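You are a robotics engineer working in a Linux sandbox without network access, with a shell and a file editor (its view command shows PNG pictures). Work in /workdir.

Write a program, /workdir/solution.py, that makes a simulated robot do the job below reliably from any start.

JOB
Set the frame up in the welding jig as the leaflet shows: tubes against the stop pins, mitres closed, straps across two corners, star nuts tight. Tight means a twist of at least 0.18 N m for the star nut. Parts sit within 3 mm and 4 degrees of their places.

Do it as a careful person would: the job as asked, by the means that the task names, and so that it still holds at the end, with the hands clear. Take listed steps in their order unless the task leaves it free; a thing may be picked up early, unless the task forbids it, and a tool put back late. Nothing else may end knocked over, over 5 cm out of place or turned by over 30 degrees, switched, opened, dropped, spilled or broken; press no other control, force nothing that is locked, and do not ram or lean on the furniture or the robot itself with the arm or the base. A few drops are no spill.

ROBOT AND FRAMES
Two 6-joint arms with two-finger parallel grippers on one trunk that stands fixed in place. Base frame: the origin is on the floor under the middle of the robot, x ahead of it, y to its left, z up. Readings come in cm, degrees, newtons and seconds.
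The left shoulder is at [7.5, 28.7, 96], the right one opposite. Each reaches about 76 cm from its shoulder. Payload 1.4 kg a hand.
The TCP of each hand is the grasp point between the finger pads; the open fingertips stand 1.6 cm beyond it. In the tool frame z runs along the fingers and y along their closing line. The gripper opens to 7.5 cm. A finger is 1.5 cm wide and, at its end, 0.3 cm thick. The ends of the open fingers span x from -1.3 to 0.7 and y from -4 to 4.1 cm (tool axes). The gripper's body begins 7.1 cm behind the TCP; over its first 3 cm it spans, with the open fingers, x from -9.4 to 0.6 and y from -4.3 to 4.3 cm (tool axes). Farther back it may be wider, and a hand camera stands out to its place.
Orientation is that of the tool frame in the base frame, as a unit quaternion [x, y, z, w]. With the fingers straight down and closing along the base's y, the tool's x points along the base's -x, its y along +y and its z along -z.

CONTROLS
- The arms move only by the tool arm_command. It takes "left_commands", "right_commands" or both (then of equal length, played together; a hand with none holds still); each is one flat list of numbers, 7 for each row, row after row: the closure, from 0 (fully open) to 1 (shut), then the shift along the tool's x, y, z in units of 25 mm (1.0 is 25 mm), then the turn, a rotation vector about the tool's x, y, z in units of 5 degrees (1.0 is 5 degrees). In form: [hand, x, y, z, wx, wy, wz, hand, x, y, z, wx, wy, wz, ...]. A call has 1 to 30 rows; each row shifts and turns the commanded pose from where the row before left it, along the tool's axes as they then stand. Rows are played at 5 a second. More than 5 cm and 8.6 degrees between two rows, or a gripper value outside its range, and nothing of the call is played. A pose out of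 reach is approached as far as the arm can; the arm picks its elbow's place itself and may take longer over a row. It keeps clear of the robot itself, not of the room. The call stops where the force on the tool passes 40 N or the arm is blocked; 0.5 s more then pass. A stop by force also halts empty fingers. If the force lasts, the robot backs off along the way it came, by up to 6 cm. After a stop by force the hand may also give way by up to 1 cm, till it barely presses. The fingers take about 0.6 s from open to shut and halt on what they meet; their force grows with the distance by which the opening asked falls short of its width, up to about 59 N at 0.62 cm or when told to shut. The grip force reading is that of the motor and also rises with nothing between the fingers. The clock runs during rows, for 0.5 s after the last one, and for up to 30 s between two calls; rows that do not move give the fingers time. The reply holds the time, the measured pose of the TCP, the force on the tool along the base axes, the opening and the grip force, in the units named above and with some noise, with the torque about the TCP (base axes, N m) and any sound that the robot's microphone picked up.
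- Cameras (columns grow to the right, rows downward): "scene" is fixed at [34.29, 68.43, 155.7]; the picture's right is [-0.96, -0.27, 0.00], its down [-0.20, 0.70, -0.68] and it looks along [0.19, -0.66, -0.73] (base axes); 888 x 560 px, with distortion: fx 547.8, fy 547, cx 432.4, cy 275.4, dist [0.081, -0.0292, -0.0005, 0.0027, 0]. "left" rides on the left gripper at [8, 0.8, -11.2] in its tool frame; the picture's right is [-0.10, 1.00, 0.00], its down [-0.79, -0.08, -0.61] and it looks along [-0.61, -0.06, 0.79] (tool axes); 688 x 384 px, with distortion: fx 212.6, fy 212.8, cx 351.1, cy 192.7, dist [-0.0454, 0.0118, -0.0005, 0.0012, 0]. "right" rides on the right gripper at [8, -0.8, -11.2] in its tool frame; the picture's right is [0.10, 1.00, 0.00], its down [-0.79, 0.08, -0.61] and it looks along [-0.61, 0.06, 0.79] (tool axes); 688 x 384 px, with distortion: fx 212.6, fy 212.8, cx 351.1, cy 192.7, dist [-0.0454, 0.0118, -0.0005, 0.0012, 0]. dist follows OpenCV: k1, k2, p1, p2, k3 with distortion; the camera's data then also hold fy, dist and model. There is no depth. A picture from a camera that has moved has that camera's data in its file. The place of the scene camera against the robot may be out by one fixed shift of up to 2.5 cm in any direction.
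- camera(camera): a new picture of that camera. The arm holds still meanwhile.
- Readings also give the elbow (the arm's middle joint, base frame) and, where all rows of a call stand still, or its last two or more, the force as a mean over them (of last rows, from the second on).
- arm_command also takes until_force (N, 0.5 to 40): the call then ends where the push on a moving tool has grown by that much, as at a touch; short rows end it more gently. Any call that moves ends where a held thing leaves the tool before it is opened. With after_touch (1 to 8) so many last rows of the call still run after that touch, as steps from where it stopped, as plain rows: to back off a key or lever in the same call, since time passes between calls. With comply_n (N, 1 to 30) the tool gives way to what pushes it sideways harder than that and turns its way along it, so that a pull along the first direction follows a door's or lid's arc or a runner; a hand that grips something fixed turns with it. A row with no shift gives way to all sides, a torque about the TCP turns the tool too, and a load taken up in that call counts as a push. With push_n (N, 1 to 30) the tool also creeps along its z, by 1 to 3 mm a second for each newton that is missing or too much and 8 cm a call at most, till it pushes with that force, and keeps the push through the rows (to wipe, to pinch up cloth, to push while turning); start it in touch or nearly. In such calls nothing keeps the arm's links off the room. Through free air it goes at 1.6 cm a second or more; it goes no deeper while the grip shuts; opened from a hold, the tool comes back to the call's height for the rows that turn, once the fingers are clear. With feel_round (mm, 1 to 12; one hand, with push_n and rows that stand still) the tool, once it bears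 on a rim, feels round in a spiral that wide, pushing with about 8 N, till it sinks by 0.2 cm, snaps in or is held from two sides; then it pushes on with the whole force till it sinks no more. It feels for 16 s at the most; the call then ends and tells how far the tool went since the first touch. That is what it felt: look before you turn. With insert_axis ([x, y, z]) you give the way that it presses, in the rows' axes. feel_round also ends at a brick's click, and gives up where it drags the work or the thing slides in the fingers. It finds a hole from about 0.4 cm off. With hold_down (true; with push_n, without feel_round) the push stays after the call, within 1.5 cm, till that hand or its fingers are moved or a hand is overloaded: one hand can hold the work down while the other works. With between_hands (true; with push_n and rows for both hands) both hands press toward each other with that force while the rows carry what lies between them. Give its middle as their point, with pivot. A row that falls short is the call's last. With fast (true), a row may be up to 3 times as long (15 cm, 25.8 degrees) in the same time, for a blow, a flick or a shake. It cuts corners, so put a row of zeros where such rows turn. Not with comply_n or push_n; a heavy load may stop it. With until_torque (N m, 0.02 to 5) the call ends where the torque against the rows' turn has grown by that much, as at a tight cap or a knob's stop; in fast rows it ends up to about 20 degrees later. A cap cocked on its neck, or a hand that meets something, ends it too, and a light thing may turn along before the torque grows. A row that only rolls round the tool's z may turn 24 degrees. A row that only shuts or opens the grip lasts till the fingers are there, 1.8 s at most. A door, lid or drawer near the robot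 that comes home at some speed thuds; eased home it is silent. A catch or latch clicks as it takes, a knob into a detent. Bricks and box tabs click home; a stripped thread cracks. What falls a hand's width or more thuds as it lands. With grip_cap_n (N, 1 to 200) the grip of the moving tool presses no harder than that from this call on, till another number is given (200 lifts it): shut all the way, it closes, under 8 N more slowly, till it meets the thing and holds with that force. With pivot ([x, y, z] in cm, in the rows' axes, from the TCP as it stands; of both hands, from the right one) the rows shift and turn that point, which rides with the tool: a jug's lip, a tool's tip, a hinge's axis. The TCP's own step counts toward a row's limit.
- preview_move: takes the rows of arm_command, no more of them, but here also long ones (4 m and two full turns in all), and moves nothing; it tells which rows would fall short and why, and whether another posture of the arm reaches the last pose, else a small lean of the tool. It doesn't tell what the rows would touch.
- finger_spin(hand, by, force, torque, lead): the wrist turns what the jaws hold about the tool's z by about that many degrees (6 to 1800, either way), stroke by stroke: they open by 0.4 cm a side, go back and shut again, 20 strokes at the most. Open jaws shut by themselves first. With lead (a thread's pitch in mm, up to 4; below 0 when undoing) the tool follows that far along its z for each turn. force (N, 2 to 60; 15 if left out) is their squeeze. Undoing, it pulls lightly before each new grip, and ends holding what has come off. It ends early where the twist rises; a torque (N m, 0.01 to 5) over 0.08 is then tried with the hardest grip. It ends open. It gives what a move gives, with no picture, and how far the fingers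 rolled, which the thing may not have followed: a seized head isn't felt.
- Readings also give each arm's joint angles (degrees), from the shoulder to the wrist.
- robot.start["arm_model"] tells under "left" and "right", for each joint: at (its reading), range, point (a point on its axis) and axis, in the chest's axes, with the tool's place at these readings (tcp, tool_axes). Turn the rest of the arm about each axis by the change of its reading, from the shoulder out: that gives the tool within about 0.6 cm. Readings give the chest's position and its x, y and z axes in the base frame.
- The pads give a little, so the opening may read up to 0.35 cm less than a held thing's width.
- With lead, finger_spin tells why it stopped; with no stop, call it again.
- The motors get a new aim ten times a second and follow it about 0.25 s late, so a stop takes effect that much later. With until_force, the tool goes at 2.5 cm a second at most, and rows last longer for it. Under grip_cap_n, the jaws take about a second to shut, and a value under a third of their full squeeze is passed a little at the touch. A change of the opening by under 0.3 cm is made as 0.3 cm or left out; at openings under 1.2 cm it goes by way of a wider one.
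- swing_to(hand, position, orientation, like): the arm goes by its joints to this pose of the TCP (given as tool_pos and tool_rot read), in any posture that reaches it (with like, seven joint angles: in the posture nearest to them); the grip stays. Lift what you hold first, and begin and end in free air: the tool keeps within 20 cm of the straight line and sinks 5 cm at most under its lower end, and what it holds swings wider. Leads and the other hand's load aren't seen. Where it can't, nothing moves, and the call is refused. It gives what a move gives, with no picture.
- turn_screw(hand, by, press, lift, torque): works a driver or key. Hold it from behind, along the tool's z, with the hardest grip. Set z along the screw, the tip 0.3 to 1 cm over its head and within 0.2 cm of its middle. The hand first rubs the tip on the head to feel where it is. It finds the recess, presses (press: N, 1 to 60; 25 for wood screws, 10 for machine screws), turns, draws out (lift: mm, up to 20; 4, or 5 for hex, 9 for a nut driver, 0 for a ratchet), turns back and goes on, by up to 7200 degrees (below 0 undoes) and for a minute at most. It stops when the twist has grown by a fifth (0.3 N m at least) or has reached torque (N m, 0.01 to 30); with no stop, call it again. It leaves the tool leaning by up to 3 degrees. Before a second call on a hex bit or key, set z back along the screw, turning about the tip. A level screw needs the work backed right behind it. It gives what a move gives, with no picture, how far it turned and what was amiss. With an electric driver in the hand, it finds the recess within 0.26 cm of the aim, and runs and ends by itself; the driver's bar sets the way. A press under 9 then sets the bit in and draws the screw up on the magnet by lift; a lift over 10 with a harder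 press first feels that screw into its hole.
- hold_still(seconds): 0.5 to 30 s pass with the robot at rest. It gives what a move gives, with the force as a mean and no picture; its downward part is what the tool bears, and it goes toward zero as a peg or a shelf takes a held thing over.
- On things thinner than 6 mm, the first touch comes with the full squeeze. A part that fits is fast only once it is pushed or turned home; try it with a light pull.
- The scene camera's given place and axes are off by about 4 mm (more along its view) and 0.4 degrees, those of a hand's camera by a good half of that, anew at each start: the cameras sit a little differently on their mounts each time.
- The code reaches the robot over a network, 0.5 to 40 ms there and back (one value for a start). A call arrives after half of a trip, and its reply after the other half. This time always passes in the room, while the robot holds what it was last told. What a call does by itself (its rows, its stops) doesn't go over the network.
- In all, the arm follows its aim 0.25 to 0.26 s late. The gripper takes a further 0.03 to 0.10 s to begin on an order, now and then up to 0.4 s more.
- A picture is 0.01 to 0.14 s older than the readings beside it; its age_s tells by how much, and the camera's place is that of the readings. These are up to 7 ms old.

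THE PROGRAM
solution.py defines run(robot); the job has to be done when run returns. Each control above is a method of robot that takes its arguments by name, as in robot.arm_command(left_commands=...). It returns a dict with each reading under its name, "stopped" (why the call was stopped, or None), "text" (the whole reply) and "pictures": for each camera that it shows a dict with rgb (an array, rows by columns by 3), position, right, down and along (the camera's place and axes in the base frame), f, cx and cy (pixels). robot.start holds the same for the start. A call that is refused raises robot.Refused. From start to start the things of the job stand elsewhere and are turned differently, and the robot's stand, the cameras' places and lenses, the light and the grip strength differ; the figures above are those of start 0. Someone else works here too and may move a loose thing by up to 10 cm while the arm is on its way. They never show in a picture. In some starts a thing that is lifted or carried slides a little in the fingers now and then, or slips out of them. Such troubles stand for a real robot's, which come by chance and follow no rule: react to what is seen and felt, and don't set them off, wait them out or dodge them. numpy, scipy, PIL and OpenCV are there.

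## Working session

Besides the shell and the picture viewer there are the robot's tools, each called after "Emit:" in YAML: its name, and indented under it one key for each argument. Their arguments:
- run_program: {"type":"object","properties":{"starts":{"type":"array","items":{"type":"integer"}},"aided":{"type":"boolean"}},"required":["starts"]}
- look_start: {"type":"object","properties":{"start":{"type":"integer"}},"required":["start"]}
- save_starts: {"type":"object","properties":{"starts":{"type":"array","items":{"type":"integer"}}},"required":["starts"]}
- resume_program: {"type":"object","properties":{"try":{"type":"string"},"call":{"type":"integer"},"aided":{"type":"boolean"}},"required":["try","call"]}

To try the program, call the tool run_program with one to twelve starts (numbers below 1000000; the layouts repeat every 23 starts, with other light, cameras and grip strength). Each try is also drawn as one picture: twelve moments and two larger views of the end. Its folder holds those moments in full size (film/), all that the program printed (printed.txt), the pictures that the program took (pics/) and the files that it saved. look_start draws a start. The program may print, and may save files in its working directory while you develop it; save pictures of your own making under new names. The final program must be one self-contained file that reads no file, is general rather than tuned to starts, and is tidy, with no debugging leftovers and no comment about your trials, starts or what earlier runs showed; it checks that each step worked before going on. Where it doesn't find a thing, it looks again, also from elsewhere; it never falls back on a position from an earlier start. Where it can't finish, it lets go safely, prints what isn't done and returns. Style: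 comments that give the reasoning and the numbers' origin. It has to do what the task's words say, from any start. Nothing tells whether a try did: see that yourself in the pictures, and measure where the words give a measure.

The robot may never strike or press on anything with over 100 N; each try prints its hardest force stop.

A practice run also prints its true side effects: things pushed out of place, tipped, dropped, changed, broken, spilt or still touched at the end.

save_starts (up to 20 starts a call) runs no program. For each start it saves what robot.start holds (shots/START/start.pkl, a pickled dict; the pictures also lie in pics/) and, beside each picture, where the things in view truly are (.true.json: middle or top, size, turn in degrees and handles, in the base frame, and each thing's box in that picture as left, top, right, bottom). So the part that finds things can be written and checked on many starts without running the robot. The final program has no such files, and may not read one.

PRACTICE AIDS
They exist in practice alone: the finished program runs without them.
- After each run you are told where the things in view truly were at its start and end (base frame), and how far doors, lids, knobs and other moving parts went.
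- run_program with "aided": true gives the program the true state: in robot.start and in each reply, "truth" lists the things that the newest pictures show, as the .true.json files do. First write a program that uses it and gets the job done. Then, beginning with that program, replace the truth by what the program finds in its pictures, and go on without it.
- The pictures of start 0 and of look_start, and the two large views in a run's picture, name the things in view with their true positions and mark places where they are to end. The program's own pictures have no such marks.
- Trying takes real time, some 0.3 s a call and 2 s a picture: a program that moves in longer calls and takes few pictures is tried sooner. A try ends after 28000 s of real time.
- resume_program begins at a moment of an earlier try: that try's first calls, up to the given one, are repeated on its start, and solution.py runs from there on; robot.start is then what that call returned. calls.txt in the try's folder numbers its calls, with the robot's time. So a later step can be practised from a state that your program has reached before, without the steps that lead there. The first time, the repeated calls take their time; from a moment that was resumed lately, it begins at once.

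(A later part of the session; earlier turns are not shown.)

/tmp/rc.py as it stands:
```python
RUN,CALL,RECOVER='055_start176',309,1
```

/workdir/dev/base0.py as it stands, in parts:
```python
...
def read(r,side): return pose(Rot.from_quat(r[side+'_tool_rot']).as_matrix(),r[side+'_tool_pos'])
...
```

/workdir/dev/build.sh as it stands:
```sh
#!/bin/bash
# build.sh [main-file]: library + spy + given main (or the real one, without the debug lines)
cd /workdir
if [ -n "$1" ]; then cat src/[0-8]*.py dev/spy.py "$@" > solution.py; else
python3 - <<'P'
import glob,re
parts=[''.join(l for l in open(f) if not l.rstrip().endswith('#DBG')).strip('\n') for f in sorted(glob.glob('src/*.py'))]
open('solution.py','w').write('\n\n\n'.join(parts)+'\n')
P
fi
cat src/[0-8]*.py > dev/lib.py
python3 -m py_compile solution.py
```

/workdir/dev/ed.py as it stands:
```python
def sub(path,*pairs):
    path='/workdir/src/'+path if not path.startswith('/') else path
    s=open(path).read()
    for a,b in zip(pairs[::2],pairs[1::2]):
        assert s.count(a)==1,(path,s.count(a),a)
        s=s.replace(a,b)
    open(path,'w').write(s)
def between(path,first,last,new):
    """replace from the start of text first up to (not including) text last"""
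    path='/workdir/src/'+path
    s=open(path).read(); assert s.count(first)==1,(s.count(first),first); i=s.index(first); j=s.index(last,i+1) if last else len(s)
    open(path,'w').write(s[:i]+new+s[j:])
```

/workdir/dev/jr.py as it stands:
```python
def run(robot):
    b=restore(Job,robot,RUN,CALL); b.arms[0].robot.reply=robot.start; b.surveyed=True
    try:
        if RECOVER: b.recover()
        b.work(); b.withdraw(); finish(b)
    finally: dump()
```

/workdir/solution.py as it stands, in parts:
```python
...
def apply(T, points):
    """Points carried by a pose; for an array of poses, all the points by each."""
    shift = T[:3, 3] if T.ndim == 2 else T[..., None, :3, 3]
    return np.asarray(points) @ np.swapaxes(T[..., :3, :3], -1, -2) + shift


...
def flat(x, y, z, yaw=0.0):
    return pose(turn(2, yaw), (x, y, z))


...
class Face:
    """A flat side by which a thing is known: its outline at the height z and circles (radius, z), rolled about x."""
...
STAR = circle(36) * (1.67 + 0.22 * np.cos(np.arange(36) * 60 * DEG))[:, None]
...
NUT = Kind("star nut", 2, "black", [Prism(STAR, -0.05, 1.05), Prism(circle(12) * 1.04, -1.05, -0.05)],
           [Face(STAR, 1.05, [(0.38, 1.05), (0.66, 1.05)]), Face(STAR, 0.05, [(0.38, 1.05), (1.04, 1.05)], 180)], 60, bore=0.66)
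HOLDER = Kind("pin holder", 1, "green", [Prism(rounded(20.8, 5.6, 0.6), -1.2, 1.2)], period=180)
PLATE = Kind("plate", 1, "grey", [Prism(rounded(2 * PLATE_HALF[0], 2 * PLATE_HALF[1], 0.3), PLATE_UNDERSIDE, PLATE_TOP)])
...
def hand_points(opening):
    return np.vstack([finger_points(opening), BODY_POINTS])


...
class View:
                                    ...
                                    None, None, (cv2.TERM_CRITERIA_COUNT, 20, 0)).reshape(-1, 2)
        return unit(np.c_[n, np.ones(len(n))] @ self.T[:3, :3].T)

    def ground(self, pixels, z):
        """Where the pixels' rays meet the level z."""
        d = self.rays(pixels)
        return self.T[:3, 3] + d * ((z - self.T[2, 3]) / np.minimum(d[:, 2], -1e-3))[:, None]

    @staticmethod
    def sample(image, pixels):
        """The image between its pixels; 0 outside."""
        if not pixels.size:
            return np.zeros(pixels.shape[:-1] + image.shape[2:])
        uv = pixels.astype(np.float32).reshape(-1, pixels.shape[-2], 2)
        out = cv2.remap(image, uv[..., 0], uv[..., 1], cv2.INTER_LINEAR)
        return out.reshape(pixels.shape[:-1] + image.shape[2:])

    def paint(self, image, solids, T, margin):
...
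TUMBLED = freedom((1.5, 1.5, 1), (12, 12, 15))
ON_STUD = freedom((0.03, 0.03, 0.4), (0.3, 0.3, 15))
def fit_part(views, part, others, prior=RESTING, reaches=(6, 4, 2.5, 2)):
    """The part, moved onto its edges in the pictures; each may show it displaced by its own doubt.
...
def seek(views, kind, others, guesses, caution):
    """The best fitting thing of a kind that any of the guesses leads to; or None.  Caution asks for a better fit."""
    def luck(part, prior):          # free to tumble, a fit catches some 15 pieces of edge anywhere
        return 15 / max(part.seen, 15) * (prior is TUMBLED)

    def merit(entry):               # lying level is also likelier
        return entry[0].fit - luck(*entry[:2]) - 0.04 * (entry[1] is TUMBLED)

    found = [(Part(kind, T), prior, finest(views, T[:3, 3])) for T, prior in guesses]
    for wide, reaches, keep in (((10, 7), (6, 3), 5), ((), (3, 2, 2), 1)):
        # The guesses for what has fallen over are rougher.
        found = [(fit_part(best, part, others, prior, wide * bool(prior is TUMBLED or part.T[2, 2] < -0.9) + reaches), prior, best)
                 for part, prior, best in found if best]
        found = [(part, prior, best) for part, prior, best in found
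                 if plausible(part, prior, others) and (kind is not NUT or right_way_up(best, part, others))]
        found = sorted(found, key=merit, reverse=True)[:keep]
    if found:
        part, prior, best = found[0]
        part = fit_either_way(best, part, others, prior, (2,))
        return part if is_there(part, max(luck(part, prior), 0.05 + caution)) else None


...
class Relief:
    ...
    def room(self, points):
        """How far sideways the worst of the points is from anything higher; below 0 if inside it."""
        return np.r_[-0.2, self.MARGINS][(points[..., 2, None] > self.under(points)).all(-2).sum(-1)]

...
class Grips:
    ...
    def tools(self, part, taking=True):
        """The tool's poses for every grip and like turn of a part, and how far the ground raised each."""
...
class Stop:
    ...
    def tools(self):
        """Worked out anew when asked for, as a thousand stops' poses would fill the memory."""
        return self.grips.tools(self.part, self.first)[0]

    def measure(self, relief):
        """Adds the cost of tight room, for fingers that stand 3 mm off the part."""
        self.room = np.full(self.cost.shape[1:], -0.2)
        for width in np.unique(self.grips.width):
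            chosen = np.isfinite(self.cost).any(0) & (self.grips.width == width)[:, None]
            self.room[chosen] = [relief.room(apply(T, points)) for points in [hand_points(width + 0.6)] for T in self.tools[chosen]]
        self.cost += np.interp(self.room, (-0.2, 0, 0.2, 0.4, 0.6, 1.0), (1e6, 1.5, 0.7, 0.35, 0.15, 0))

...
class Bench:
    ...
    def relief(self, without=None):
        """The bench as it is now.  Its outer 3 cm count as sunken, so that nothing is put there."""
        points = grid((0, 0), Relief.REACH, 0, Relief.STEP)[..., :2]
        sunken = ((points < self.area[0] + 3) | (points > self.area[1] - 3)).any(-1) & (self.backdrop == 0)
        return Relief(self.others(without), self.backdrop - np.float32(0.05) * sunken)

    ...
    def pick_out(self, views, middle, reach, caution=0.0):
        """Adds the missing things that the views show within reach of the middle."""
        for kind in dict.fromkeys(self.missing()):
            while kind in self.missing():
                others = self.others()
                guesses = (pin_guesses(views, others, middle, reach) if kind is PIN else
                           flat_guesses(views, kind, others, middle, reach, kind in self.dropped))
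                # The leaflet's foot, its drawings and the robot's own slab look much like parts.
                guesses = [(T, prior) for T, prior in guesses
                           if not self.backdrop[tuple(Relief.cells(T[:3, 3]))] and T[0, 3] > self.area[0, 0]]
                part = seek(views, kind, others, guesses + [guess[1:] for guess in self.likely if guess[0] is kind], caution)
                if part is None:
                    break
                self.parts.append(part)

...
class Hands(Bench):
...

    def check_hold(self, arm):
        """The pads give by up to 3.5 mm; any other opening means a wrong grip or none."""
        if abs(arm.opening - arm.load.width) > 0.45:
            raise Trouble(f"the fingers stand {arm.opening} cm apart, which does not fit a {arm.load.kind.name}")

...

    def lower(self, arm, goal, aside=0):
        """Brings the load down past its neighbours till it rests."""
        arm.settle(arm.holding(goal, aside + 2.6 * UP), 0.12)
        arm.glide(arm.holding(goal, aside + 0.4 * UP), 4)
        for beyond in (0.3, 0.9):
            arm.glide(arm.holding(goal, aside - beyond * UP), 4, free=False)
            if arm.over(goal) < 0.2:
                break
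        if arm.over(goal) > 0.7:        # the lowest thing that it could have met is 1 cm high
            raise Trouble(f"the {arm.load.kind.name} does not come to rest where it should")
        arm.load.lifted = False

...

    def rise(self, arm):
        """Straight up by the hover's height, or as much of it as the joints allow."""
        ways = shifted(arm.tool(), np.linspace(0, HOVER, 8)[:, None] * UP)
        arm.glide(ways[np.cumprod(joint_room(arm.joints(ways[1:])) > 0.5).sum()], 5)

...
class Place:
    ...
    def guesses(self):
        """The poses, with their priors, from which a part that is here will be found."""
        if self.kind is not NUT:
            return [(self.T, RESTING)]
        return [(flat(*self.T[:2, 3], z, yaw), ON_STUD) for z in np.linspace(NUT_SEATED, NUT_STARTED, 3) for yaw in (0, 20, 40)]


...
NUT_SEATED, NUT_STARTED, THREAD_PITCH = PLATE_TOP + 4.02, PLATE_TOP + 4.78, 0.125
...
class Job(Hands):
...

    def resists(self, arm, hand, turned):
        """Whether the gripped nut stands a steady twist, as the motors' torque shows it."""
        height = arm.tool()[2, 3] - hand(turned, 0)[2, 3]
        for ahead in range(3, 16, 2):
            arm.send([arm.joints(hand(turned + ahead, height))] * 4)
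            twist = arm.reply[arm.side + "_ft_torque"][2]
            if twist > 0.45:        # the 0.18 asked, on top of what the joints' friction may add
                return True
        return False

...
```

```bash
cd /workdir && rm -rf /tmp/src_057 && cp -r src /tmp/src_057 && python3 - <<'P'
import sys,glob
sys.path.insert(0,'dev')
from ed import sub
def find(a):
    r=[f for f in glob.glob('/workdir/src/*.py') if a in open(f).read()]
    assert len(r)==1,(a,r)
    return r[0]
pairs=[
("""           [Face(STAR, 1.05, [(0.38, 1.05), (0.66, 1.05)]), Face(STAR, 0.05, [(0.38, 1.05), (1.04, 1.05)], 180)], 60, bore=0.66)""",
"""           [Face(STAR, 1.05, [(0.38, 1.05), (0.66, 1.05)]), Face(STAR, 0.05, [(0.38, 1.05), (1.04, 1.05)], 180)],
           60, bore=0.66)"""),
("""        found = [(fit_part(best, part, others, prior, wide * bool(prior is TUMBLED or part.T[2, 2] < -0.9) + reaches), prior, best)
                 for part, prior, best in found if best]""",
"""        found = [(fit_part(best, part, others, prior, wide * bool(prior is TUMBLED or part.T[2, 2] < -0.9) + reaches),
                  prior, best) for part, prior, best in found if best]"""),
("""            self.room[chosen] = [relief.room(apply(T, points)) for points in [hand_points(width + 0.6)] for T in self.tools[chosen]]""",
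"""            points = hand_points(width + 0.6)
            self.room[chosen] = [relief.room(apply(T, points)) for T in self.tools[chosen]]"""),
("""                part = seek(views, kind, others, guesses + [guess[1:] for guess in self.likely if guess[0] is kind], caution)""",
"""                guesses += [guess[1:] for guess in self.likely if guess[0] is kind]
                part = seek(views, kind, others, guesses, caution)"""),
("""        return [(flat(*self.T[:2, 3], z, yaw), ON_STUD) for z in np.linspace(NUT_SEATED, NUT_STARTED, 3) for yaw in (0, 20, 40)]""",
"""        return [(flat(*self.T[:2, 3], z, yaw), ON_STUD)
                for z in np.linspace(NUT_SEATED, NUT_STARTED, 3) for yaw in (0, 20, 40)]"""),
("    def check_hold(self, arm):","    @staticmethod\n    def check_hold(arm):"),
("    def lower(self, arm, goal, aside=0):","    @staticmethod\n    def lower(arm, goal, aside=0):"),
("    def rise(self, arm):","    @staticmethod\n    def rise(arm):"),
("    def resists(self, arm, hand, turned):","    @staticmethod\n    def resists(arm, hand, turned):"),
]
for a,b in pairs: sub(find(a),a,b)
P
dev/build.sh && awk 'length>124{print NR": "length}' solution.py; sed -n 1315,1345p solution.py; md5sum solution.py
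```

```text
        T = tools[possible]
        for cost, arm in zip(self.cost, arms):
            play = np.minimum(arm.play(T), arm.play(shifted(T, HOVER * UP)) + 1)
            cost[possible] = np.where(play > 2, 0.6 * ramp(-play, -9, -2) ** 2, np.inf)
        self.cost += 0.3 * (lean / 45) ** 2 + self.grips.cost[:, None] / 2 + 3 * np.maximum(raised - 0.3, 0)
        for arm, T in mishaps:          # what has failed here is shunned, and so is all within 25 degrees of it
            if norm(T[:3, 3] - part.place) < 8:
                alike = (tools[..., :3, :3] * T[:3, :3]).sum((-1, -2)) > 1 + 2 * np.cos(25 * DEG)
                self.cost[arms.index(arm)] += 0.7 * alike

    @property
    def tools(self):
        """Worked out anew when asked for, as a thousand stops' poses would fill the memory."""
        return self.grips.tools(self.part, self.first)[0]

    def measure(self, relief):
        """Adds the cost of tight room, for fingers that stand 3 mm off the part."""
        self.room = np.full(self.cost.shape[1:], -0.2)
        for width in np.unique(self.grips.width):
            chosen = np.isfinite(self.cost).any(0) & (self.grips.width == width)[:, None]
            points = hand_points(width + 0.6)
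            self.room[chosen] = [relief.room(apply(T, points)) for T in self.tools[chosen]]
        self.cost += np.interp(self.room, (-0.2, 0, 0.2, 0.4, 0.6, 1.0), (1e6, 1.5, 0.7, 0.35, 0.15, 0))

    def opening(self, grip, like):
        """How wide the fingers open here: from 3 mm to 8 mm off the part, as the room allows."""
        return self.grips.width[grip] + np.clip(0.3 + self.room[grip, like], 0.6, 1.6)


def cheapest_legs(stops, goals):
    """The cheapest way from the first stop to one of the next few: (cost, [(from, arm, grip, to)]).
94ba073ac8a9f1606aaeb29c866600b6  solution.py
```

Emit:
run_program:
  starts: [207,208,213,214,215,216,218,229]

```text
start 207: the program ran to its end; ended at 5871 s after 2079 calls; force stops 0; side effects: none; picture: runs/057_start207/film.png
truly, at the start (base frame, cm): red stop pin middle [66.7, -14.1, 76.2], turned -127.0 degrees; red stop pin middle [57.0, -28.5, 76.7], turned -88.0 degrees; red stop pin middle [57.2, -33.7, 76.7], turned -88.0 degrees; red stop pin middle [57.3, -38.9, 76.7], turned -88.0 degrees; long mitred tube middle [65.0, 29.0, 75.0], turned -100.0 degrees; long mitred tube middle [56.6, 32.1, 75.0], turned -87.0 degrees; short mitred tube middle [47.5, 34.6, 75.0], turned 63.0 degrees; short mitred tube middle [37.7, 22.4, 75.0], turned -64.0 degrees; corner strap middle [41.4, -21.3, 74.5], turned 174.0 degrees; corner strap middle [49.4, -19.0, 74.5], turned -93.0 degrees; star nut middle [37.6, -34.6, 75.0], turned 10.0 degrees; star nut middle [49.3, -28.7, 75.0], turned 119.0 degrees; stop pin holder middle [57.1, -31.1, 75.2], turned -88.0 degrees
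truly, at the end (base frame, cm): red stop pin middle [53.5, 13.0, 76.8], turned -70.0 degrees; red stop pin middle [43.5, 8.0, 76.8], turned -58.0 degrees; red stop pin middle [43.5, -7.0, 76.8], turned 32.0 degrees; red stop pin middle [48.5, 13.0, 76.8], turned -14.0 degrees; long mitred tube middle [56.3, 0.5, 77.6], turned 90.0 degrees; long mitred tube middle [45.8, 0.6, 77.6], turned -90.0 degrees; short mitred tube middle [50.9, -9.7, 77.6], turned 0.0 degrees; short mitred tube middle [51.0, 10.8, 77.6], turned 180.0 degrees; corner strap middle [53.5, -7.0, 79.1], turned -135.0 degrees; corner strap middle [48.5, 8.0, 79.1], turned -135.0 degrees; star nut middle [53.5, -7.0, 81.4], turned -144.0 degrees; star nut middle [52.3, 1.8, 77.6], turned -96.0 degrees; stop pin holder middle [57.0, -31.1, 75.2], turned -89.0 degrees
Trouble: the star nut is not where it should be
Trouble: a star nut was not found
Trouble: a star nut was not found
Trouble: a star nut was not found
Trouble: the star nut is not where it should be
Trouble: a star nut was not found
Trouble: a star nut was not found
Trouble: a star nut was not found
Trouble: a star nut was not found
Trouble: a star nut was not found
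Trouble: a star nut was not found
Trouble: a star nut was not found
Trouble: a star nut was not found
Trouble: a star nut was not found
Trouble: no finger gets at the star nut
Not done: left star nut, right star nut

start 208: the program ran to its end; ended at 1541 s after 705 calls; force stops 0; side effects: none; picture: runs/057_start208/film.png
truly, at the start (base frame, cm): red stop pin middle [55.7, -13.8, 75.2], turned -1.0 degrees; red stop pin middle [59.6, -24.7, 76.7], turned -89.0 degrees; red stop pin middle [59.7, -29.8, 76.7], turned -89.0 degrees; red stop pin middle [50.9, -40.3, 76.2], turned 140.0 degrees; long mitred tube middle [65.3, 36.1, 75.0], turned 82.0 degrees; long mitred tube middle [59.4, 36.8, 75.0], turned -94.0 degrees; short mitred tube middle [46.2, 49.3, 75.0], turned -7.0 degrees; short mitred tube middle [39.4, 25.3, 75.0], turned -178.0 degrees; corner strap middle [39.1, -12.5, 74.5], turned -115.0 degrees; corner strap middle [45.9, -20.5, 74.5], turned -85.0 degrees; star nut middle [35.2, -28.8, 75.0], turned 136.0 degrees; star nut middle [44.6, -29.7, 75.0], turned 123.0 degrees
truly, at the end (base frame, cm): red stop pin middle [53.5, 18.0, 76.8], turned 101.0 degrees; red stop pin middle [48.5, 18.0, 76.8], turned -42.0 degrees; red stop pin middle [43.5, 13.0, 76.8], turned -118.0 degrees; red stop pin middle [43.5, -2.0, 76.8], turned 141.0 degrees; long mitred tube middle [56.3, 5.5, 77.6], turned 90.0 degrees; long mitred tube middle [45.8, 5.6, 77.6], turned -90.0 degrees; short mitred tube middle [50.9, -4.8, 77.6], turned 0.0 degrees; short mitred tube middle [51.2, 15.8, 77.6], turned 180.0 degrees; corner strap middle [48.5, 13.0, 79.1], turned -135.0 degrees; corner strap middle [53.6, -2.0, 79.1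], turned -137.0 degrees; star nut middle [53.5, -2.0, 80.6], turned -6.0 degrees; star nut middle [48.5, 13.0, 80.6], turned 43.0 degrees
Trouble: the long tube is not where it should be
Trouble: the star nut is not where it should be
The frame is set up and both nuts are tight.

start 213: the program ran to its end; ended at 1241 s after 592 calls; force stops 0; side effects: none; picture: runs/057_start213/film.png
truly, at the start (base frame, cm): red stop pin middle [59.5, 3.7, 75.2], turned -117.0 degrees; red stop pin middle [61.5, -0.1, 75.2], turned 83.0 degrees; red stop pin middle [65.2, -0.4, 76.2], turned -84.0 degrees; red stop pin middle [63.0, -8.8, 76.2], turned 169.0 degrees; long mitred tube middle [56.8, 51.0, 75.0], turned -101.0 degrees; long mitred tube middle [49.4, 53.4, 75.0], turned -86.0 degrees; short mitred tube middle [38.6, 56.3, 75.0], turned 25.0 degrees; short mitred tube middle [40.8, 43.2, 75.0], turned 138.0 degrees; corner strap middle [38.0, -8.1, 74.5], turned -118.0 degrees; corner strap middle [47.7, -3.4, 74.5], turned -86.0 degrees; star nut middle [32.8, -18.5, 75.0], turned -44.0 degrees; star nut middle [41.1, -16.7, 75.0], turned -98.0 degrees; large gear wheel middle [47.5, -72.2, 74.8], turned -90.0 degrees
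truly, at the end (base frame, cm): red stop pin middle [43.5, 33.0, 76.8], turned -21.0 degrees; red stop pin middle [38.5, 28.0, 76.8], turned 79.0 degrees; red stop pin middle [48.5, 33.0, 76.8], turned -26.0 degrees; red stop pin middle [38.5, 13.0, 76.8], turned 155.0 degrees; long mitred tube middle [51.3, 20.8, 77.6], turned 90.0 degrees; long mitred tube middle [40.7, 20.5, 77.6], turned -90.0 degrees; short mitred tube middle [46.1, 10.3, 77.6], turned 0.0 degrees; short mitred tube middle [46.0, 30.7, 77.6], turned -179.0 degrees; corner strap middle [43.6, 28.0, 79.1], turned -135.0 degrees; corner strap middle [48.4, 12.9, 79.1], turned -135.0 degrees; star nut middle [43.5, 28.0, 80.6], turned -45.0 degrees; star nut middle [48.5, 13.0, 80.6], turned -95.0 degrees; large gear wheel middle [47.5, -72.2, 74.8], turned -90.0 degrees
Trouble: the stop pin is not where it should be
Trouble: the stop pin is not where it should be
Trouble: the left arm was stopped in row 18 (left hand): the held thing left the tool; the commanded pose is now the measured one
The frame is set up and both nuts are tight.

start 214: the program ran to its end; ended at 1242 s after 590 calls; force stops 0; side effects: none; picture: runs/057_start214/film.png
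truly, at the start (base frame, cm): red stop pin middle [57.5, 3.8, 76.2], turned -141.0 degrees; red stop pin middle [70.5, -4.0, 76.2], turned -48.0 degrees; red stop pin middle [53.8, -9.5, 76.2], turned -91.0 degrees; red stop pin middle [51.9, -20.3, 76.2], turned -54.0 degrees; long mitred tube middle [63.3, 48.2, 75.0], turned -69.0 degrees; long mitred tube middle [52.7, 52.8, 75.0], turned -90.0 degrees; short mitred tube middle [40.4, 57.4, 75.0], turned -123.0 degrees; short mitred tube middle [35.8, 43.5, 75.0], turned 27.0 degrees; corner strap middle [43.9, 0.0, 74.5], turned 58.0 degrees; corner strap middle [51.3, 1.8, 74.5], turned -90.0 degrees; star nut middle [43.7, -23.2, 75.0], turned -139.0 degrees; star nut middle [45.4, -16.2, 75.0], turned -47.0 degrees
truly, at the end (base frame, cm): red stop pin middle [53.5, 33.0, 76.8], turned -154.0 degrees; red stop pin middle [43.5, 28.0, 76.8], turned -48.0 degrees; red stop pin middle [43.5, 13.0, 76.8], turned -47.0 degrees; red stop pin middle [48.5, 33.0, 76.8], turned -9.0 degrees; long mitred tube middle [56.3, 20.5, 77.6], turned 90.0 degrees; long mitred tube middle [45.8, 20.5, 77.6], turned -90.0 degrees; short mitred tube middle [51.0, 30.8, 77.6], turned 180.0 degrees; short mitred tube middle [51.0, 10.4, 77.6], turned 0.0 degrees; corner strap middle [48.4, 28.0, 79.1], turned -135.0 degrees; corner strap middle [53.5, 13.1, 79.1], turned 46.0 degrees; star nut middle [48.5, 28.0, 80.6], turned 90.0 degrees; star nut middle [53.5, 13.0, 80.6], turned -96.0 degrees
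The frame is set up and both nuts are tight.

start 215: the program ran to its end; ended at 1449 s after 693 calls; force stops 0; side effects: none; picture: runs/057_start215/film.png
truly, at the start (base frame, cm): red stop pin middle [53.4, -12.8, 75.2], turned 174.0 degrees; red stop pin middle [52.3, -17.8, 75.2], turned -65.0 degrees; red stop pin middle [69.4, -27.1, 76.2], turned -146.0 degrees; red stop pin middle [65.8, -37.8, 76.2], turned 124.0 degrees; long mitred tube middle [63.1, 32.3, 75.0], turned -93.0 degrees; long mitred tube middle [57.6, 38.2, 75.0], turned -95.0 degrees; short mitred tube middle [42.4, 50.5, 75.0], turned -107.0 degrees; short mitred tube middle [40.5, 23.5, 75.0], turned -164.0 degrees; corner strap middle [37.5, -13.3, 74.5], turned -31.0 degrees; corner strap middle [47.9, -13.4, 74.5], turned -85.0 degrees; star nut middle [40.3, -22.0, 75.0], turned 78.0 degrees; star nut middle [51.5, -29.3, 75.0], turned 121.0 degrees
truly, at the end (base frame, cm): red stop pin middle [53.5, 18.0, 76.8], turned -82.0 degrees; red stop pin middle [48.5, 18.0, 76.8], turned 150.0 degrees; red stop pin middle [43.5, -2.0, 76.8], turned -146.0 degrees; red stop pin middle [43.5, 13.0, 76.8], turned 139.0 degrees; long mitred tube middle [56.4, 5.5, 77.6], turned 90.0 degrees; long mitred tube middle [45.7, 5.6, 77.6], turned -90.0 degrees; short mitred tube middle [51.0, 15.7, 77.6], turned -180.0 degrees; short mitred tube middle [50.9, -4.7, 77.6], turned 0.0 degrees; corner strap middle [48.5, 13.0, 79.1], turned 45.0 degrees; corner strap middle [53.5, -1.9, 79.1], turned -135.0 degrees; star nut middle [53.5, -2.0, 80.6], turned -173.0 degrees; star nut middle [48.5, 13.0, 80.6], turned 42.0 degrees
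Trouble: the stop pin is not where it should be
Trouble: the strap is not where it should be
The frame is set up and both nuts are tight.

start 216: the program ran to its end; ended at 1231 s after 591 calls; force stops 0; side effects: none; picture: runs/057_start216/film.png
truly, at the start (base frame, cm): red stop pin middle [63.3, 11.2, 76.2], turned -65.0 degrees; red stop pin middle [53.5, -5.5, 76.7], turned -90.0 degrees; red stop pin middle [45.7, -15.6, 76.2], turned -108.0 degrees; red stop pin middle [69.4, -15.9, 76.2], turned -55.0 degrees; long mitred tube middle [66.2, 49.6, 75.0], turned -81.0 degrees; long mitred tube middle [54.5, 54.3, 75.0], turned -74.0 degrees; short mitred tube middle [42.6, 56.4, 75.0], turned -108.0 degrees; short mitred tube middle [43.3, 38.4, 75.0], turned -166.0 degrees; corner strap middle [37.2, -5.4, 74.5], turned -118.0 degrees; corner strap middle [44.9, -0.2, 74.5], turned -91.0 degrees; star nut middle [46.4, -9.5, 75.0], turned 29.0 degrees; star nut middle [44.4, -27.1, 75.0], turned 49.0 degrees; large gear wheel middle [47.5, -72.2, 74.8], turned -90.0 degrees
truly, at the end (base frame, cm): red stop pin middle [43.5, 33.0, 76.8], turned 107.0 degrees; red stop pin middle [48.5, 33.0, 76.8], turned -62.0 degrees; red stop pin middle [38.5, 13.0, 76.8], turned 57.0 degrees; red stop pin middle [38.5, 28.0, 76.8], turned -55.0 degrees; long mitred tube middle [51.3, 20.5, 77.6], turned 90.0 degrees; long mitred tube middle [40.7, 20.5, 77.6], turned -90.0 degrees; short mitred tube middle [45.8, 10.3, 77.6], turned 0.0 degrees; short mitred tube middle [46.1, 30.7, 77.6], turned 180.0 degrees; corner strap middle [43.6, 28.0, 79.1], turned -135.0 degrees; corner strap middle [48.5, 12.9, 79.1], turned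 45.0 degrees; star nut middle [43.5, 28.0, 80.6], turned 13.0 degrees; star nut middle [48.5, 13.0, 80.6], turned -39.0 degrees; large gear wheel middle [47.5, -72.2, 74.8], turned -90.0 degrees
Trouble: the stop pin is not where it should be
Trouble: the left arm was stopped in row 6 (left hand): the held thing left the tool; the commanded pose is now the measured one
Trouble: the left arm was stopped in row 6 (left hand): the held thing left the tool; the commanded pose is now the measured one
The frame is set up and both nuts are tight.

start 218: the program ran to its end; ended at 1030 s after 479 calls; force stops 0; side effects: none; picture: runs/057_start218/film.png
truly, at the start (base frame, cm): red stop pin middle [59.4, 9.4, 76.2], turned 171.0 degrees; red stop pin middle [62.9, 0.2, 76.2], turned -164.0 degrees; red stop pin middle [48.5, -5.7, 76.7], turned -90.0 degrees; red stop pin middle [58.2, -7.8, 76.2], turned -78.0 degrees; long mitred tube middle [59.6, 54.1, 75.0], turned 155.0 degrees; long mitred tube middle [45.4, 52.0, 75.0], turned -92.0 degrees; short mitred tube middle [30.9, 61.6, 75.0], turned 170.0 degrees; short mitred tube middle [35.6, 48.6, 75.0], turned -62.0 degrees; corner strap middle [30.0, 8.2, 74.5], turned 27.0 degrees; corner strap middle [40.9, 0.0, 74.5], turned -99.0 degrees; star nut middle [28.9, -6.3, 75.0], turned -148.0 degrees; star nut middle [42.0, -10.7, 75.0], turned 4.0 degrees; large gear wheel middle [42.5, -67.2, 74.8], turned -90.0 degrees; long gear shaft middle [51.5, -67.8, 78.3], turned -90.0 degrees
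truly, at the end (base frame, cm): red stop pin middle [43.5, 38.0, 76.8], turned -162.0 degrees; red stop pin middle [38.5, 38.0, 76.8], turned -131.0 degrees; red stop pin middle [33.5, 18.0, 76.8], turned -45.0 degrees; red stop pin middle [33.5, 33.0, 76.8], turned -2.0 degrees; long mitred tube middle [46.2, 25.5, 77.6], turned 90.0 degrees; long mitred tube middle [35.9, 25.5, 77.6], turned -90.0 degrees; short mitred tube middle [41.1, 15.3, 77.6], turned 0.0 degrees; short mitred tube middle [41.1, 35.7, 77.6], turned -179.0 degrees; corner strap middle [43.5, 18.0, 79.1], turned -135.0 degrees; corner strap middle [38.5, 33.0, 79.1], turned 45.0 degrees; star nut middle [38.5, 33.0, 80.6], turned -31.0 degrees; star nut middle [43.5, 18.0, 80.6], turned 172.0 degrees; large gear wheel middle [42.5, -67.2, 74.8], turned -90.0 degrees; long gear shaft middle [51.5, -67.8, 78.3], turned -90.0 degrees
Trouble: the left arm was stopped in row 6 (left hand): the held thing left the tool; the commanded pose is now the measured one
Trouble: the left arm was stopped in row 5 (left hand): the held thing left the tool; the commanded pose is now the measured one
The frame is set up and both nuts are tight.

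start 229: the program ran to its end; ended at 1158 s after 543 calls; force stops 0; side effects: none; picture: runs/057_start229/film.png
truly, at the start (base frame, cm): red stop pin middle [50.1, -9.5, 75.2], turned -46.0 degrees; red stop pin middle [58.5, -15.5, 76.7], turned -90.0 degrees; red stop pin middle [68.9, -20.0, 76.2], turned 89.0 degrees; red stop pin middle [66.1, -26.5, 76.2], turned -120.0 degrees; long mitred tube middle [71.1, 27.4, 75.0], turned 64.0 degrees; long mitred tube middle [57.3, 37.8, 75.0], turned -71.0 degrees; short mitred tube middle [41.4, 42.6, 75.0], turned -80.0 degrees; short mitred tube middle [43.2, 29.6, 75.0], turned 35.0 degrees; corner strap middle [42.1, -7.8, 74.5], turned 137.0 degrees; corner strap middle [53.1, -14.4, 74.5], turned -92.0 degrees; star nut middle [56.2, -33.3, 75.0], turned 39.0 degrees; star nut middle [37.9, -17.8, 75.0], turned -4.0 degrees
truly, at the end (base frame, cm): red stop pin middle [53.5, 23.0, 76.8], turned 25.0 degrees; red stop pin middle [43.5, 3.0, 76.8], turned 165.0 degrees; red stop pin middle [48.5, 23.0, 76.8], turned 14.0 degrees; red stop pin middle [43.5, 18.0, 76.8], turned -90.0 degrees; long mitred tube middle [56.3, 10.6, 77.6], turned 90.0 degrees; long mitred tube middle [45.8, 10.5, 77.6], turned -90.0 degrees; short mitred tube middle [51.1, 20.8, 77.6], turned -180.0 degrees; short mitred tube middle [51.0, 0.3, 77.6], turned 0.0 degrees; corner strap middle [48.6, 18.0, 79.1], turned -135.0 degrees; corner strap middle [53.5, 3.0, 79.1], turned -135.0 degrees; star nut middle [53.5, 3.0, 80.6], turned 67.0 degrees; star nut middle [48.5, 18.0, 80.6], turned -117.0 degrees
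The frame is set up and both nuts are tight.
```

```bash
cd /workdir && md5sum solution.py && ls runs/057_start207 runs/057_start207/film && ls runs/057_start207/pics | wc -l && head -c 600 runs/057_start207/calls.txt && ls dev && cat dev/res.sh
```

```text
94ba073ac8a9f1606aaeb29c866600b6  solution.py
runs/057_start207:
calls.txt
film
film.png
pics
printed.txt
solution.py

runs/057_start207/film:
00_0s.png
01_96s.png
02_303s.png
03_589s.png
04_1010s.png
05_1384s.png
06_2110s.png
07_2887s.png
08_3560s.png
09_4176s.png
10_5138s.png
11_5871s.png
1554
1 2.1 s swing_to
2 3.1 s swing_to
3 8.7 s arm_command
4 8.7 s camera
5 8.9 s camera
6 15.7 s arm_command
7 15.7 s camera
8 20.7 s arm_command
9 20.8 s camera
10 25.6 s arm_command
11 25.7 s camera
12 30.5 s arm_command
13 30.6 s camera
14 33.9 s arm_command
15 33.9 s camera
16 38.4 s arm_command
17 38.4 s camera
18 42.9 s arm_command
19 42.9 s camera
20 48.5 s arm_command
21 55.0 s arm_command
22 56.1 s arm_command
23 56.1 s camera
24 56.5 s camera
25 62.1 s arm_command
26 62.1 s camera
27 68.9 s arm_command
28 72.7 s arm_command
29 72.7 s camera
30 79.8 s arm_command
31 82.0 s arm_command
32 a1.py
a10.py
a2.py
a3.py
a4.py
a5.py
a6.py
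a7.py
a8.py
a9.py
b1.py
b2.py
b3.py
b4.py
base0.py
build.sh
c1.py
c2.py
c3.py
c4.py
cal0.pkl
cal23.pkl
e1.py
e2.py
e3.py
e4.py
e5.py
e6.py
e7.py
e8.py
e9.py
ed.py
f1.py
f2.py
g1.py
g2.py
g3.py
g4.py
g5.py
h.py
inj.py
j.py
jr.py
k1.py
k2.py
k3.py
k4.py
k5.py
kin0.py
layouts.pkl
layouts2.pkl
lib.py
m.py
n1.py
n2.py
n3.py
nuts.sh
off.py
p0.py
p1.py
p2.py
q1.py
q2.py
q3.py
q4.py
q5.py
q6.py
q7.py
q8.py
q9.py
r1.py
r2.py
r3.py
r4.py
r5.py
r6.py
r7.py
res.sh
s1.py
s2.py
s3.py
s4.py
s5.py
s6.py
s7.py
s8.py
show.py
spy.py
t1.py
t2.py
t3.py
u1.py
v0.py
w1.py
x1.py
x2.py
x3.py
x4.py
x5.py
y1.py
y2.py
y3.py
y4.py
y5.py
y6.py
y7.py
y8.py
z1.py
z10.py
z2.py
z3.py
z4.py
z5.py
z6.py
z7.py
z8.py
z9.py
#!/bin/bash
# res.sh RUN CALL [recover]
cd /workdir; echo "RUN,CALL,RECOVER='$1',$2,${3:-0}" > /tmp/rc.py; dev/build.sh dev/h.py dev/j.py /tmp/rc.py dev/jr.py
```

View /workdir/runs/057_start207/film.png

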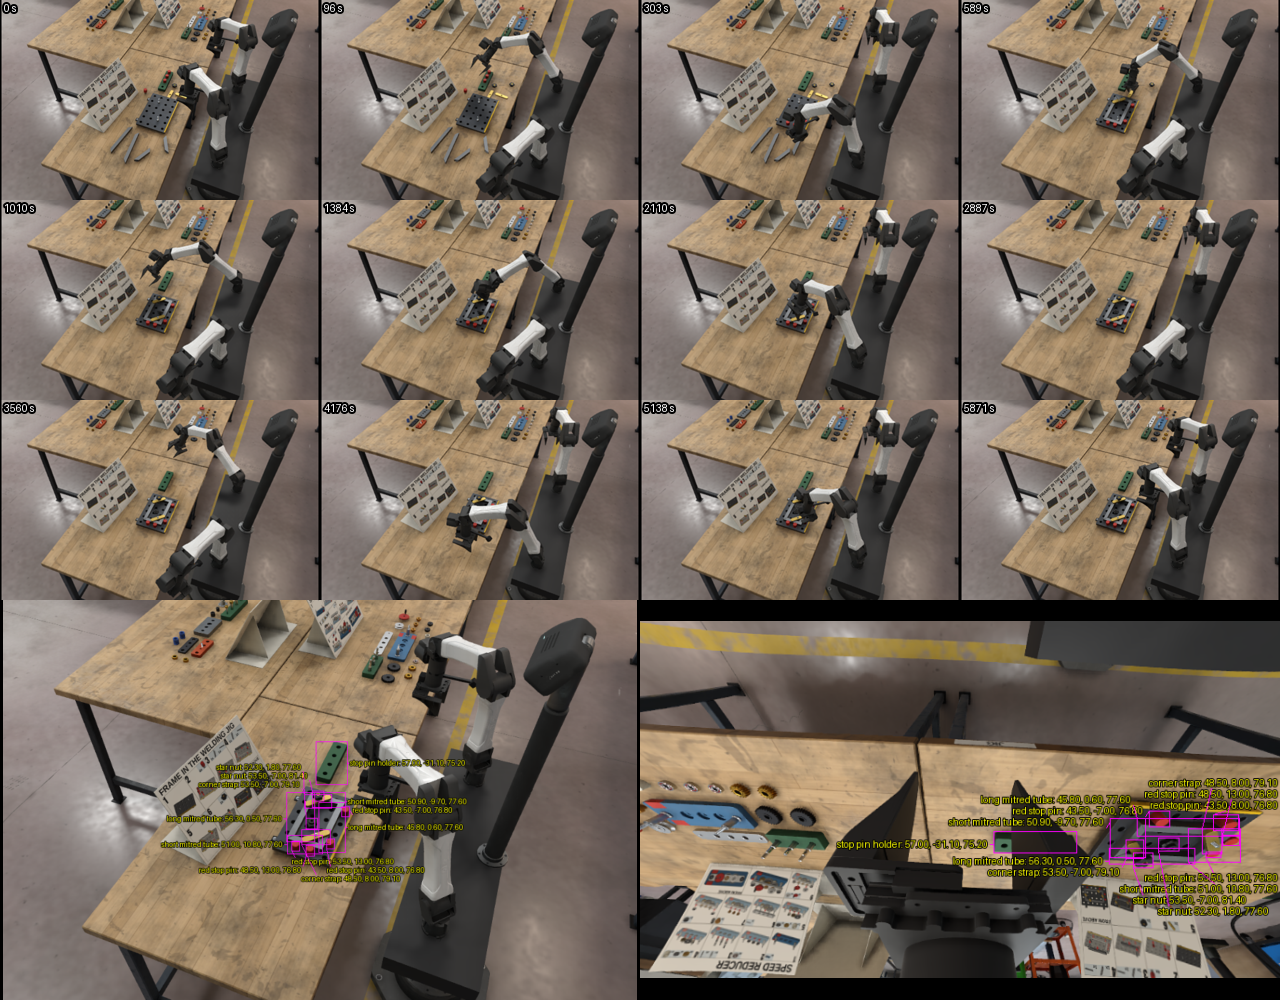

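```bash
cd /workdir && cat dev/show.py dev/off.py dev/x4.py dev/jr.py dev/spy.py | head -190; ls runs/057_start207/pics | sed -n 1,6p; awk '$2>640 && $2<1000' runs/057_start207/calls.txt | grep camera | tr '\n' ';'
```

```text
from lib import *
import pickle
np.set_printoptions(suppress=True,precision=2,linewidth=200)
def canvas(rgb,k): return cv2.resize(np.clip(rgb,0,255).astype(np.uint8)[...,::-1],None,fx=k,fy=k,interpolation=cv2.INTER_CUBIC)
def dots(im,uv,k,col=(0,255,0),r=1):
    for u,v in uv.reshape(-1,2):
        if abs(u)<2000 and abs(v)<2000: cv2.circle(im,(int(((u+.5)*k-.5)*16),int(((v+.5)*k-.5)*16)),int(r*16),col,-1,cv2.LINE_AA,4)
def tile(ims,n,path='/tmp/a.png'):
    ims=list(ims)
    while len(ims)%n: ims.append(ims[0]*0)
    cv2.imwrite(path,np.vstack([np.hstack(ims[i:i+n]) for i in range(0,len(ims),n)]))
def mkview(e):
    v=View(e['pic']); v.T=e['T']; v.paint(v.free,hand_solids(e['opening']),e['lens'],2); v.tool=v.T@inverse(e['lens']); v.doubt=e.get('doubt',np.eye(6)*.01); return v
KINDS={k.name:k for k in (PIN,LONG,SHORT,STRAP,NUT,HOLDER)}
def loadlog(run,keep=lambda n:True):
    import glob
    out=[]
    for e in pickle.load(open(sorted(glob.glob(f'/workdir/runs/{run}*/log.pkl'),key=len)[0],'rb')):
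        if not keep(e['n']): continue
        e['pic']['rgb']=cv2.imdecode(e['pic']['rgb'],1)
        v=mkview(e); v.tints=tint_maps(v,e['wood']); v.e=e; v.n=e['n']; v.parts=[Part(KINDS[k],T) for k,T in e['parts']]
        v.load=e['load'] and Part(KINDS[e['load'][0]],v.tool@e['load'][1]); out.append(v)
    return out
def overlay(v,parts=(),k=1,holes=True):
    im=canvas(v.rgb,k)
    if holes: dots(im,v.project(HOLES),k,(0,255,0),1)
    for p in parts:
        cam=inverse(p.T)@v.T
        pts=np.concatenate([pr.edges(cam[:3,3]) for pr in p.kind.prisms] if p.kind is PIN else [(f:=max(p.kind.faces,key=lambda face: face.normal@(p.T[2,:3]+0.7*unit(cam[:3,3])))).rim,f.circles],1)[0]
        dots(im,v.project(pts,cam),k,(255,255,0),.5+.25*k)
    cv2.putText(im,f"{v.n} h{v.e['holes']}",(5,20),0,.6,(0,0,255),2)
    return im
from show import *
import glob,os
class Stub:
    Refused=Exception
    def __init__(s,start=None): s.start=start
os.chdir('/tmp'); exec(open('/workdir/dev/spy.py').read()); os.chdir('/workdir/dev'); exec(open('/workdir/dev/h.py').read())
print=builtins.print
def snaps(run): return sorted(int(f.split('snap')[1][:-4]) for f in glob.glob(f'/workdir/runs/{run}/snap*.pkl'))
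def job(run,n=None):
    return restore(Job,Stub(),run,snaps(run)[-1] if n is None else n)
def relief_image(b,k=1):
    h=b.relief().heights[...,0]; return cv2.applyColorMap(np.clip(h*25,0,255).astype(np.uint8),cv2.COLORMAP_TURBO)[150:450,200:700][::-1,::-1]
_j=open('/workdir/dev/j.py').read(); exec(_j[_j.index('def plate_in_base'):_j.index('def wrapm')])
# replay logged searches: x4.py KIND run...
from off import *
import re,sys,pickle,time
from off import _TN
def cases(run):
    lines=open(f'/workdir/runs/{run}/dbg.txt').read().split('\n'); start=None; k=0; out=[]
    for i,l in enumerate(lines):
        if m:=re.match(r'(RECOVER|SHOVE|TOPPLE|LEG|TIGHTEN) \[(\d+)',l): start=int(m[2]); k=0
        if m:=re.search(r'picked out; missing (.*) \[(\d+) ',l):
            k+=1; j=i+1
            while j<len(lines) and lines[j].startswith(('   FOUND','   MISSING')): j+=1
            if start and j>i+1: out.append((start,int(m[2]),k,[x.strip() for x in lines[i+1:j]]))
    return out
def replay(run,names):
    LL=pickle.load(open(f'/workdir/runs/{run}/log.pkl','rb')); b=job(run); o=plate_in_base(b); tot=[0,0,0]
    for start,n,k,res in cases(run):
        if not any(nm in r for r in res for nm in names): continue
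        cnt=(3,6,12,26)[min(k,4)-1]; ns=[e['n'] for e in LL if start<e['n']<=n][-cnt:]
        views=loadlog(run,lambda x:x in ns); tr=[t for v in views for t in v.e['truth']]
        old=views[-1].parts; b.parts=[p for p in old if (m:=true_of(b,p,tr))=='' or norm(np.array(re.search(r'\[(.*?)\]',m)[1].split(),float))<1 or not any(v.sees(p.place[None])[0] and detail(v.T[:3,3],p.place)>5 for v in views)]
        keep=list(b.parts); b.dropped=set(b.missing()); b.likely=b.likely[:22]
        aims=np.array([v.ground([(344,150)],1.5)[0] for v in views]); mid=np.median(aims,0)[:2]; t=time.process_time()
        b.pick_out(views,*((mid,(22,22)) if k<3 else (mid,(30,36)) if k==3 else ((5,0),(37,70))),(0.15,0.1,0.05,0)[min(k,4)-1])
        s=[]
        for p in b.parts:
            if p not in keep:
                m=true_of(b,p,tr); ok=m and norm(np.array(re.search(r'\[(.*?)\]',m)[1].split(),float))<1.2; tot[0 if ok else 1]+=1
                s.append(f"{'ok' if ok else 'PHANTOM'} {p.kind.name} {p.place.round(1)} {p.fit:.2f}/{p.seen} {m[m.find('tilt'):]}")
        for kind in set(b.missing()):
            seen=[(np.array(t['centre'])-o,t['tilt']) for t in tr if t['name']==_TN[kind.name]]
            seen={(*p.round().tolist(),tl,round(max(detail(v.T[:3,3],p)*v.sees(p[None])[0] for v in views))) for p,tl in seen if not any(q.kind is kind and norm(q.place-p)<1.6 for q in b.parts)}
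            s.append(f'missing {kind.name} {seen}'); tot[2]+=any(x[-1]>=4 for x in seen)
        if VERB: print(run[-3:],n,k,'; '.join(s),f'{time.process_time()-t:.0f}s',flush=True)
    print(run,'ok, phantom, missed',tot,flush=True)
import lib; lib.print=lambda *a:None
VERB=True
if __name__=='__main__':
    for run in sys.argv[2:]: replay(run,sys.argv[1].split(','))
def run(robot):
    b=restore(Job,robot,RUN,CALL); b.arms[0].robot.reply=robot.start; b.surveyed=True
    try:
        if RECOVER: b.recover()
        b.work(); b.withdraw(); finish(b)
    finally: dump()
import pickle,time
np.set_printoptions(suppress=True,precision=2,linewidth=200)
LOG=[]; TRUTH={}
import builtins
_dbg=open('dbg.txt','w',buffering=1)
def say(*a): builtins.print(*a); builtins.print(*a,file=_dbg)
def print(*a):
    builtins.print(*a,file=_dbg)
    if a and str(a[0]).startswith(('Trouble','SLID')): builtins.print(' '.join(map(str,a)).replace('Trouble: ','! ')[:110])
class Spy:
    def __init__(s,robot): s.r=robot; s.start=robot.start; s.Refused=robot.Refused; s.n=0; s.truth=[]; s.clock=0; s.reply=None
    def __getattr__(s,k):
        f=getattr(s.r,k)
        def g(**kw):
            s.n+=1; r=f(**kw); s.reply=r; s.clock=r.get('clock',s.clock)
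            if k=='camera':
                s.last=r['pictures'][kw['camera']]; s.truth=r.get('truth',[])
            return r
        return g
_look=Bench.look
def _spy_look(self,arm):
    pre=arm.tool(); q0=arm.q; v=_look(self,arm); r=arm.robot
    if CHAT: print(f'  [{r.n}] look {arm.side} holes {getattr(v,"holes",0)} corr',gap(pre,arm.tool()),'sd',np.sqrt(np.diag(v.doubt_at(arm.tool()[:3,3]))))
    pic=dict(r.last); pic['rgb']=cv2.imencode('.png',pic['rgb'])[1] if KEEP else None
    LOG.append(dict(n=r.n,side=arm.side,pic=pic,T=v.T,lens=arm.lens(),opening=arm.opening,truth=r.truth,holes=getattr(v,'holes',0),
        parts=[(p.kind.name,p.T) for p in self.parts],load=arm.load and (arm.load.kind.name,arm.load.T),wood=arm.wood,doubt=v.doubt,q=arm.q))
    v.n=r.n
    return v
Bench.look=_spy_look; KEEP=True
MOVES=[]
def dump(): pickle.dump(LOG,open('log.pkl','wb')); pickle.dump(MOVES,open('moves.pkl','wb'))
CHAT=True
_follow=Arm.follow
def _spy_follow(self,path,*a,**k):
    q0=self.q; r=_follow(self,path,*a,**k); miss=self.q-path[-1]
    MOVES.append(dict(side=self.side,n=self.robot.n,q0=q0,path=np.array(path),q=self.q,free=k.get('free',True),load=self.load and (self.load.kind.name,self.load.T),
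        F=self.reply[self.side+'_contact_force'],M=self.reply[self.side+'_ft_torque'],aim=backward(self.aim)))
    if CHAT and abs(miss).max()>0.6: print(f'  [{self.robot.n}] miss',miss,'rows',len(path),'peak',abs(np.diff(np.r_[[q0],path],axis=0)).max(0).round(1))
    return r
Arm.follow=_spy_follow
_KINDS={k.name:k for k in (PIN,LONG,SHORT,STRAP,NUT,HOLDER)}
def plain(o):
    if isinstance(o,Part): return ('Part',{k:(v.name if isinstance(v,Kind) else v) for k,v in o.__dict__.items() if not isinstance(v,(Part,Stop))})
    return o
def unplain(o):
    if isinstance(o,tuple) and o[0]=='Part':
        p=Part(_KINDS[o[1]['kind']],o[1]['T']); p.__dict__.update({k:v for k,v in o[1].items() if k!='kind'}); return p
    return o
def snap(b):
    n=b.arms[0].robot.n
    d=dict(arms=[{k:plain(v) for k,v in a.__dict__.items() if k not in('robot','field','reply')} for a in b.arms],parts=[plain(p) for p in b.parts],
           backdrop=b.backdrop.astype(np.float16),busy=b.busy and b.arms.index(b.busy),n=n,extra={k:v for k,v in b.__dict__.items() if k in('troubles','area')},likely=[(k.name,T) for k,T,p in b.likely if p is RESTING],dropped=[k.name for k in b.dropped],places=[(p.corrections,p.tight) for p in getattr(b,'places',[])],checked=getattr(b,'checked',None))
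    pickle.dump(d,open(f'snap{n}.pkl','wb'))
def restore(cls,robot,run,n):
    d=pickle.load(open(f'/workdir/runs/{run}/snap{n}.pkl','rb')); r=Spy(robot); now=robot.start
    r.start=pickle.load(open(f'/workdir/shots/{int(run.split("start")[1])%23}/start.pkl','rb')); b=cls(r); r.n=n
    for a,s in zip(b.arms,d['arms']): a.__dict__.update({k:unplain(v) for k,v in s.items()}); a.reply=now
    b.parts=[unplain(p) for p in d['parts']]; b.backdrop=d['backdrop'].astype(np.float32); b.busy=None if d['busy'] is None else b.arms[d['busy']]
    b.__dict__.update(d['extra'])
    for p,(c,t) in zip(getattr(b,'places',[]),d.get('places',[])): p.corrections,p.tight=c,t
    b.likely+=[(_KINDS[k],T,RESTING) for k,T in d.get('likely',[])[10:]]; b.dropped={_KINDS[k] for k in d.get('dropped',[])}
    b.checked=d.get('checked'); return b
000_left.json
000_left.png
000_right.json
000_right.png
000_scene.json
000_scene.png
373 643.2 s camera;378 658.9 s camera;383 665.1 s camera;386 673.1 s camera;397 684.9 s camera;401 688.7 s camera;403 694.1 s camera;407 698.5 s camera;409 703.1 s camera;416 710.2 s camera;420 714.0 s camera;425 721.1 s camera;429 735.4 s camera;431 737.9 s camera;434 747.2 s camera;436 753.0 s camera;439 765.7 s camera;442 774.7 s camera;445 783.9 s camera;449 799.3 s camera;452 809.0 s camera;455 818.4 s camera;457 824.5 s camera;459 840.9 s camera;461 845.9 s camera;463 852.2 s camera;465 856.0 s camera;467 861.2 s camera;470 868.7 s camera;472 874.3 s camera;476 887.2 s camera;478 892.7 s camera;480 897.9 s camera;482 901.5 s camera;484 907.7 s camera;486 912.2 s camera;488 917.4 s camera;490 933.8 s camera;493 943.1 s camera;497 957.3 s camera;499 965.9 s camera;504 982.0 s camera;506 985.3 s camera;508 997.0 s camera;
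```

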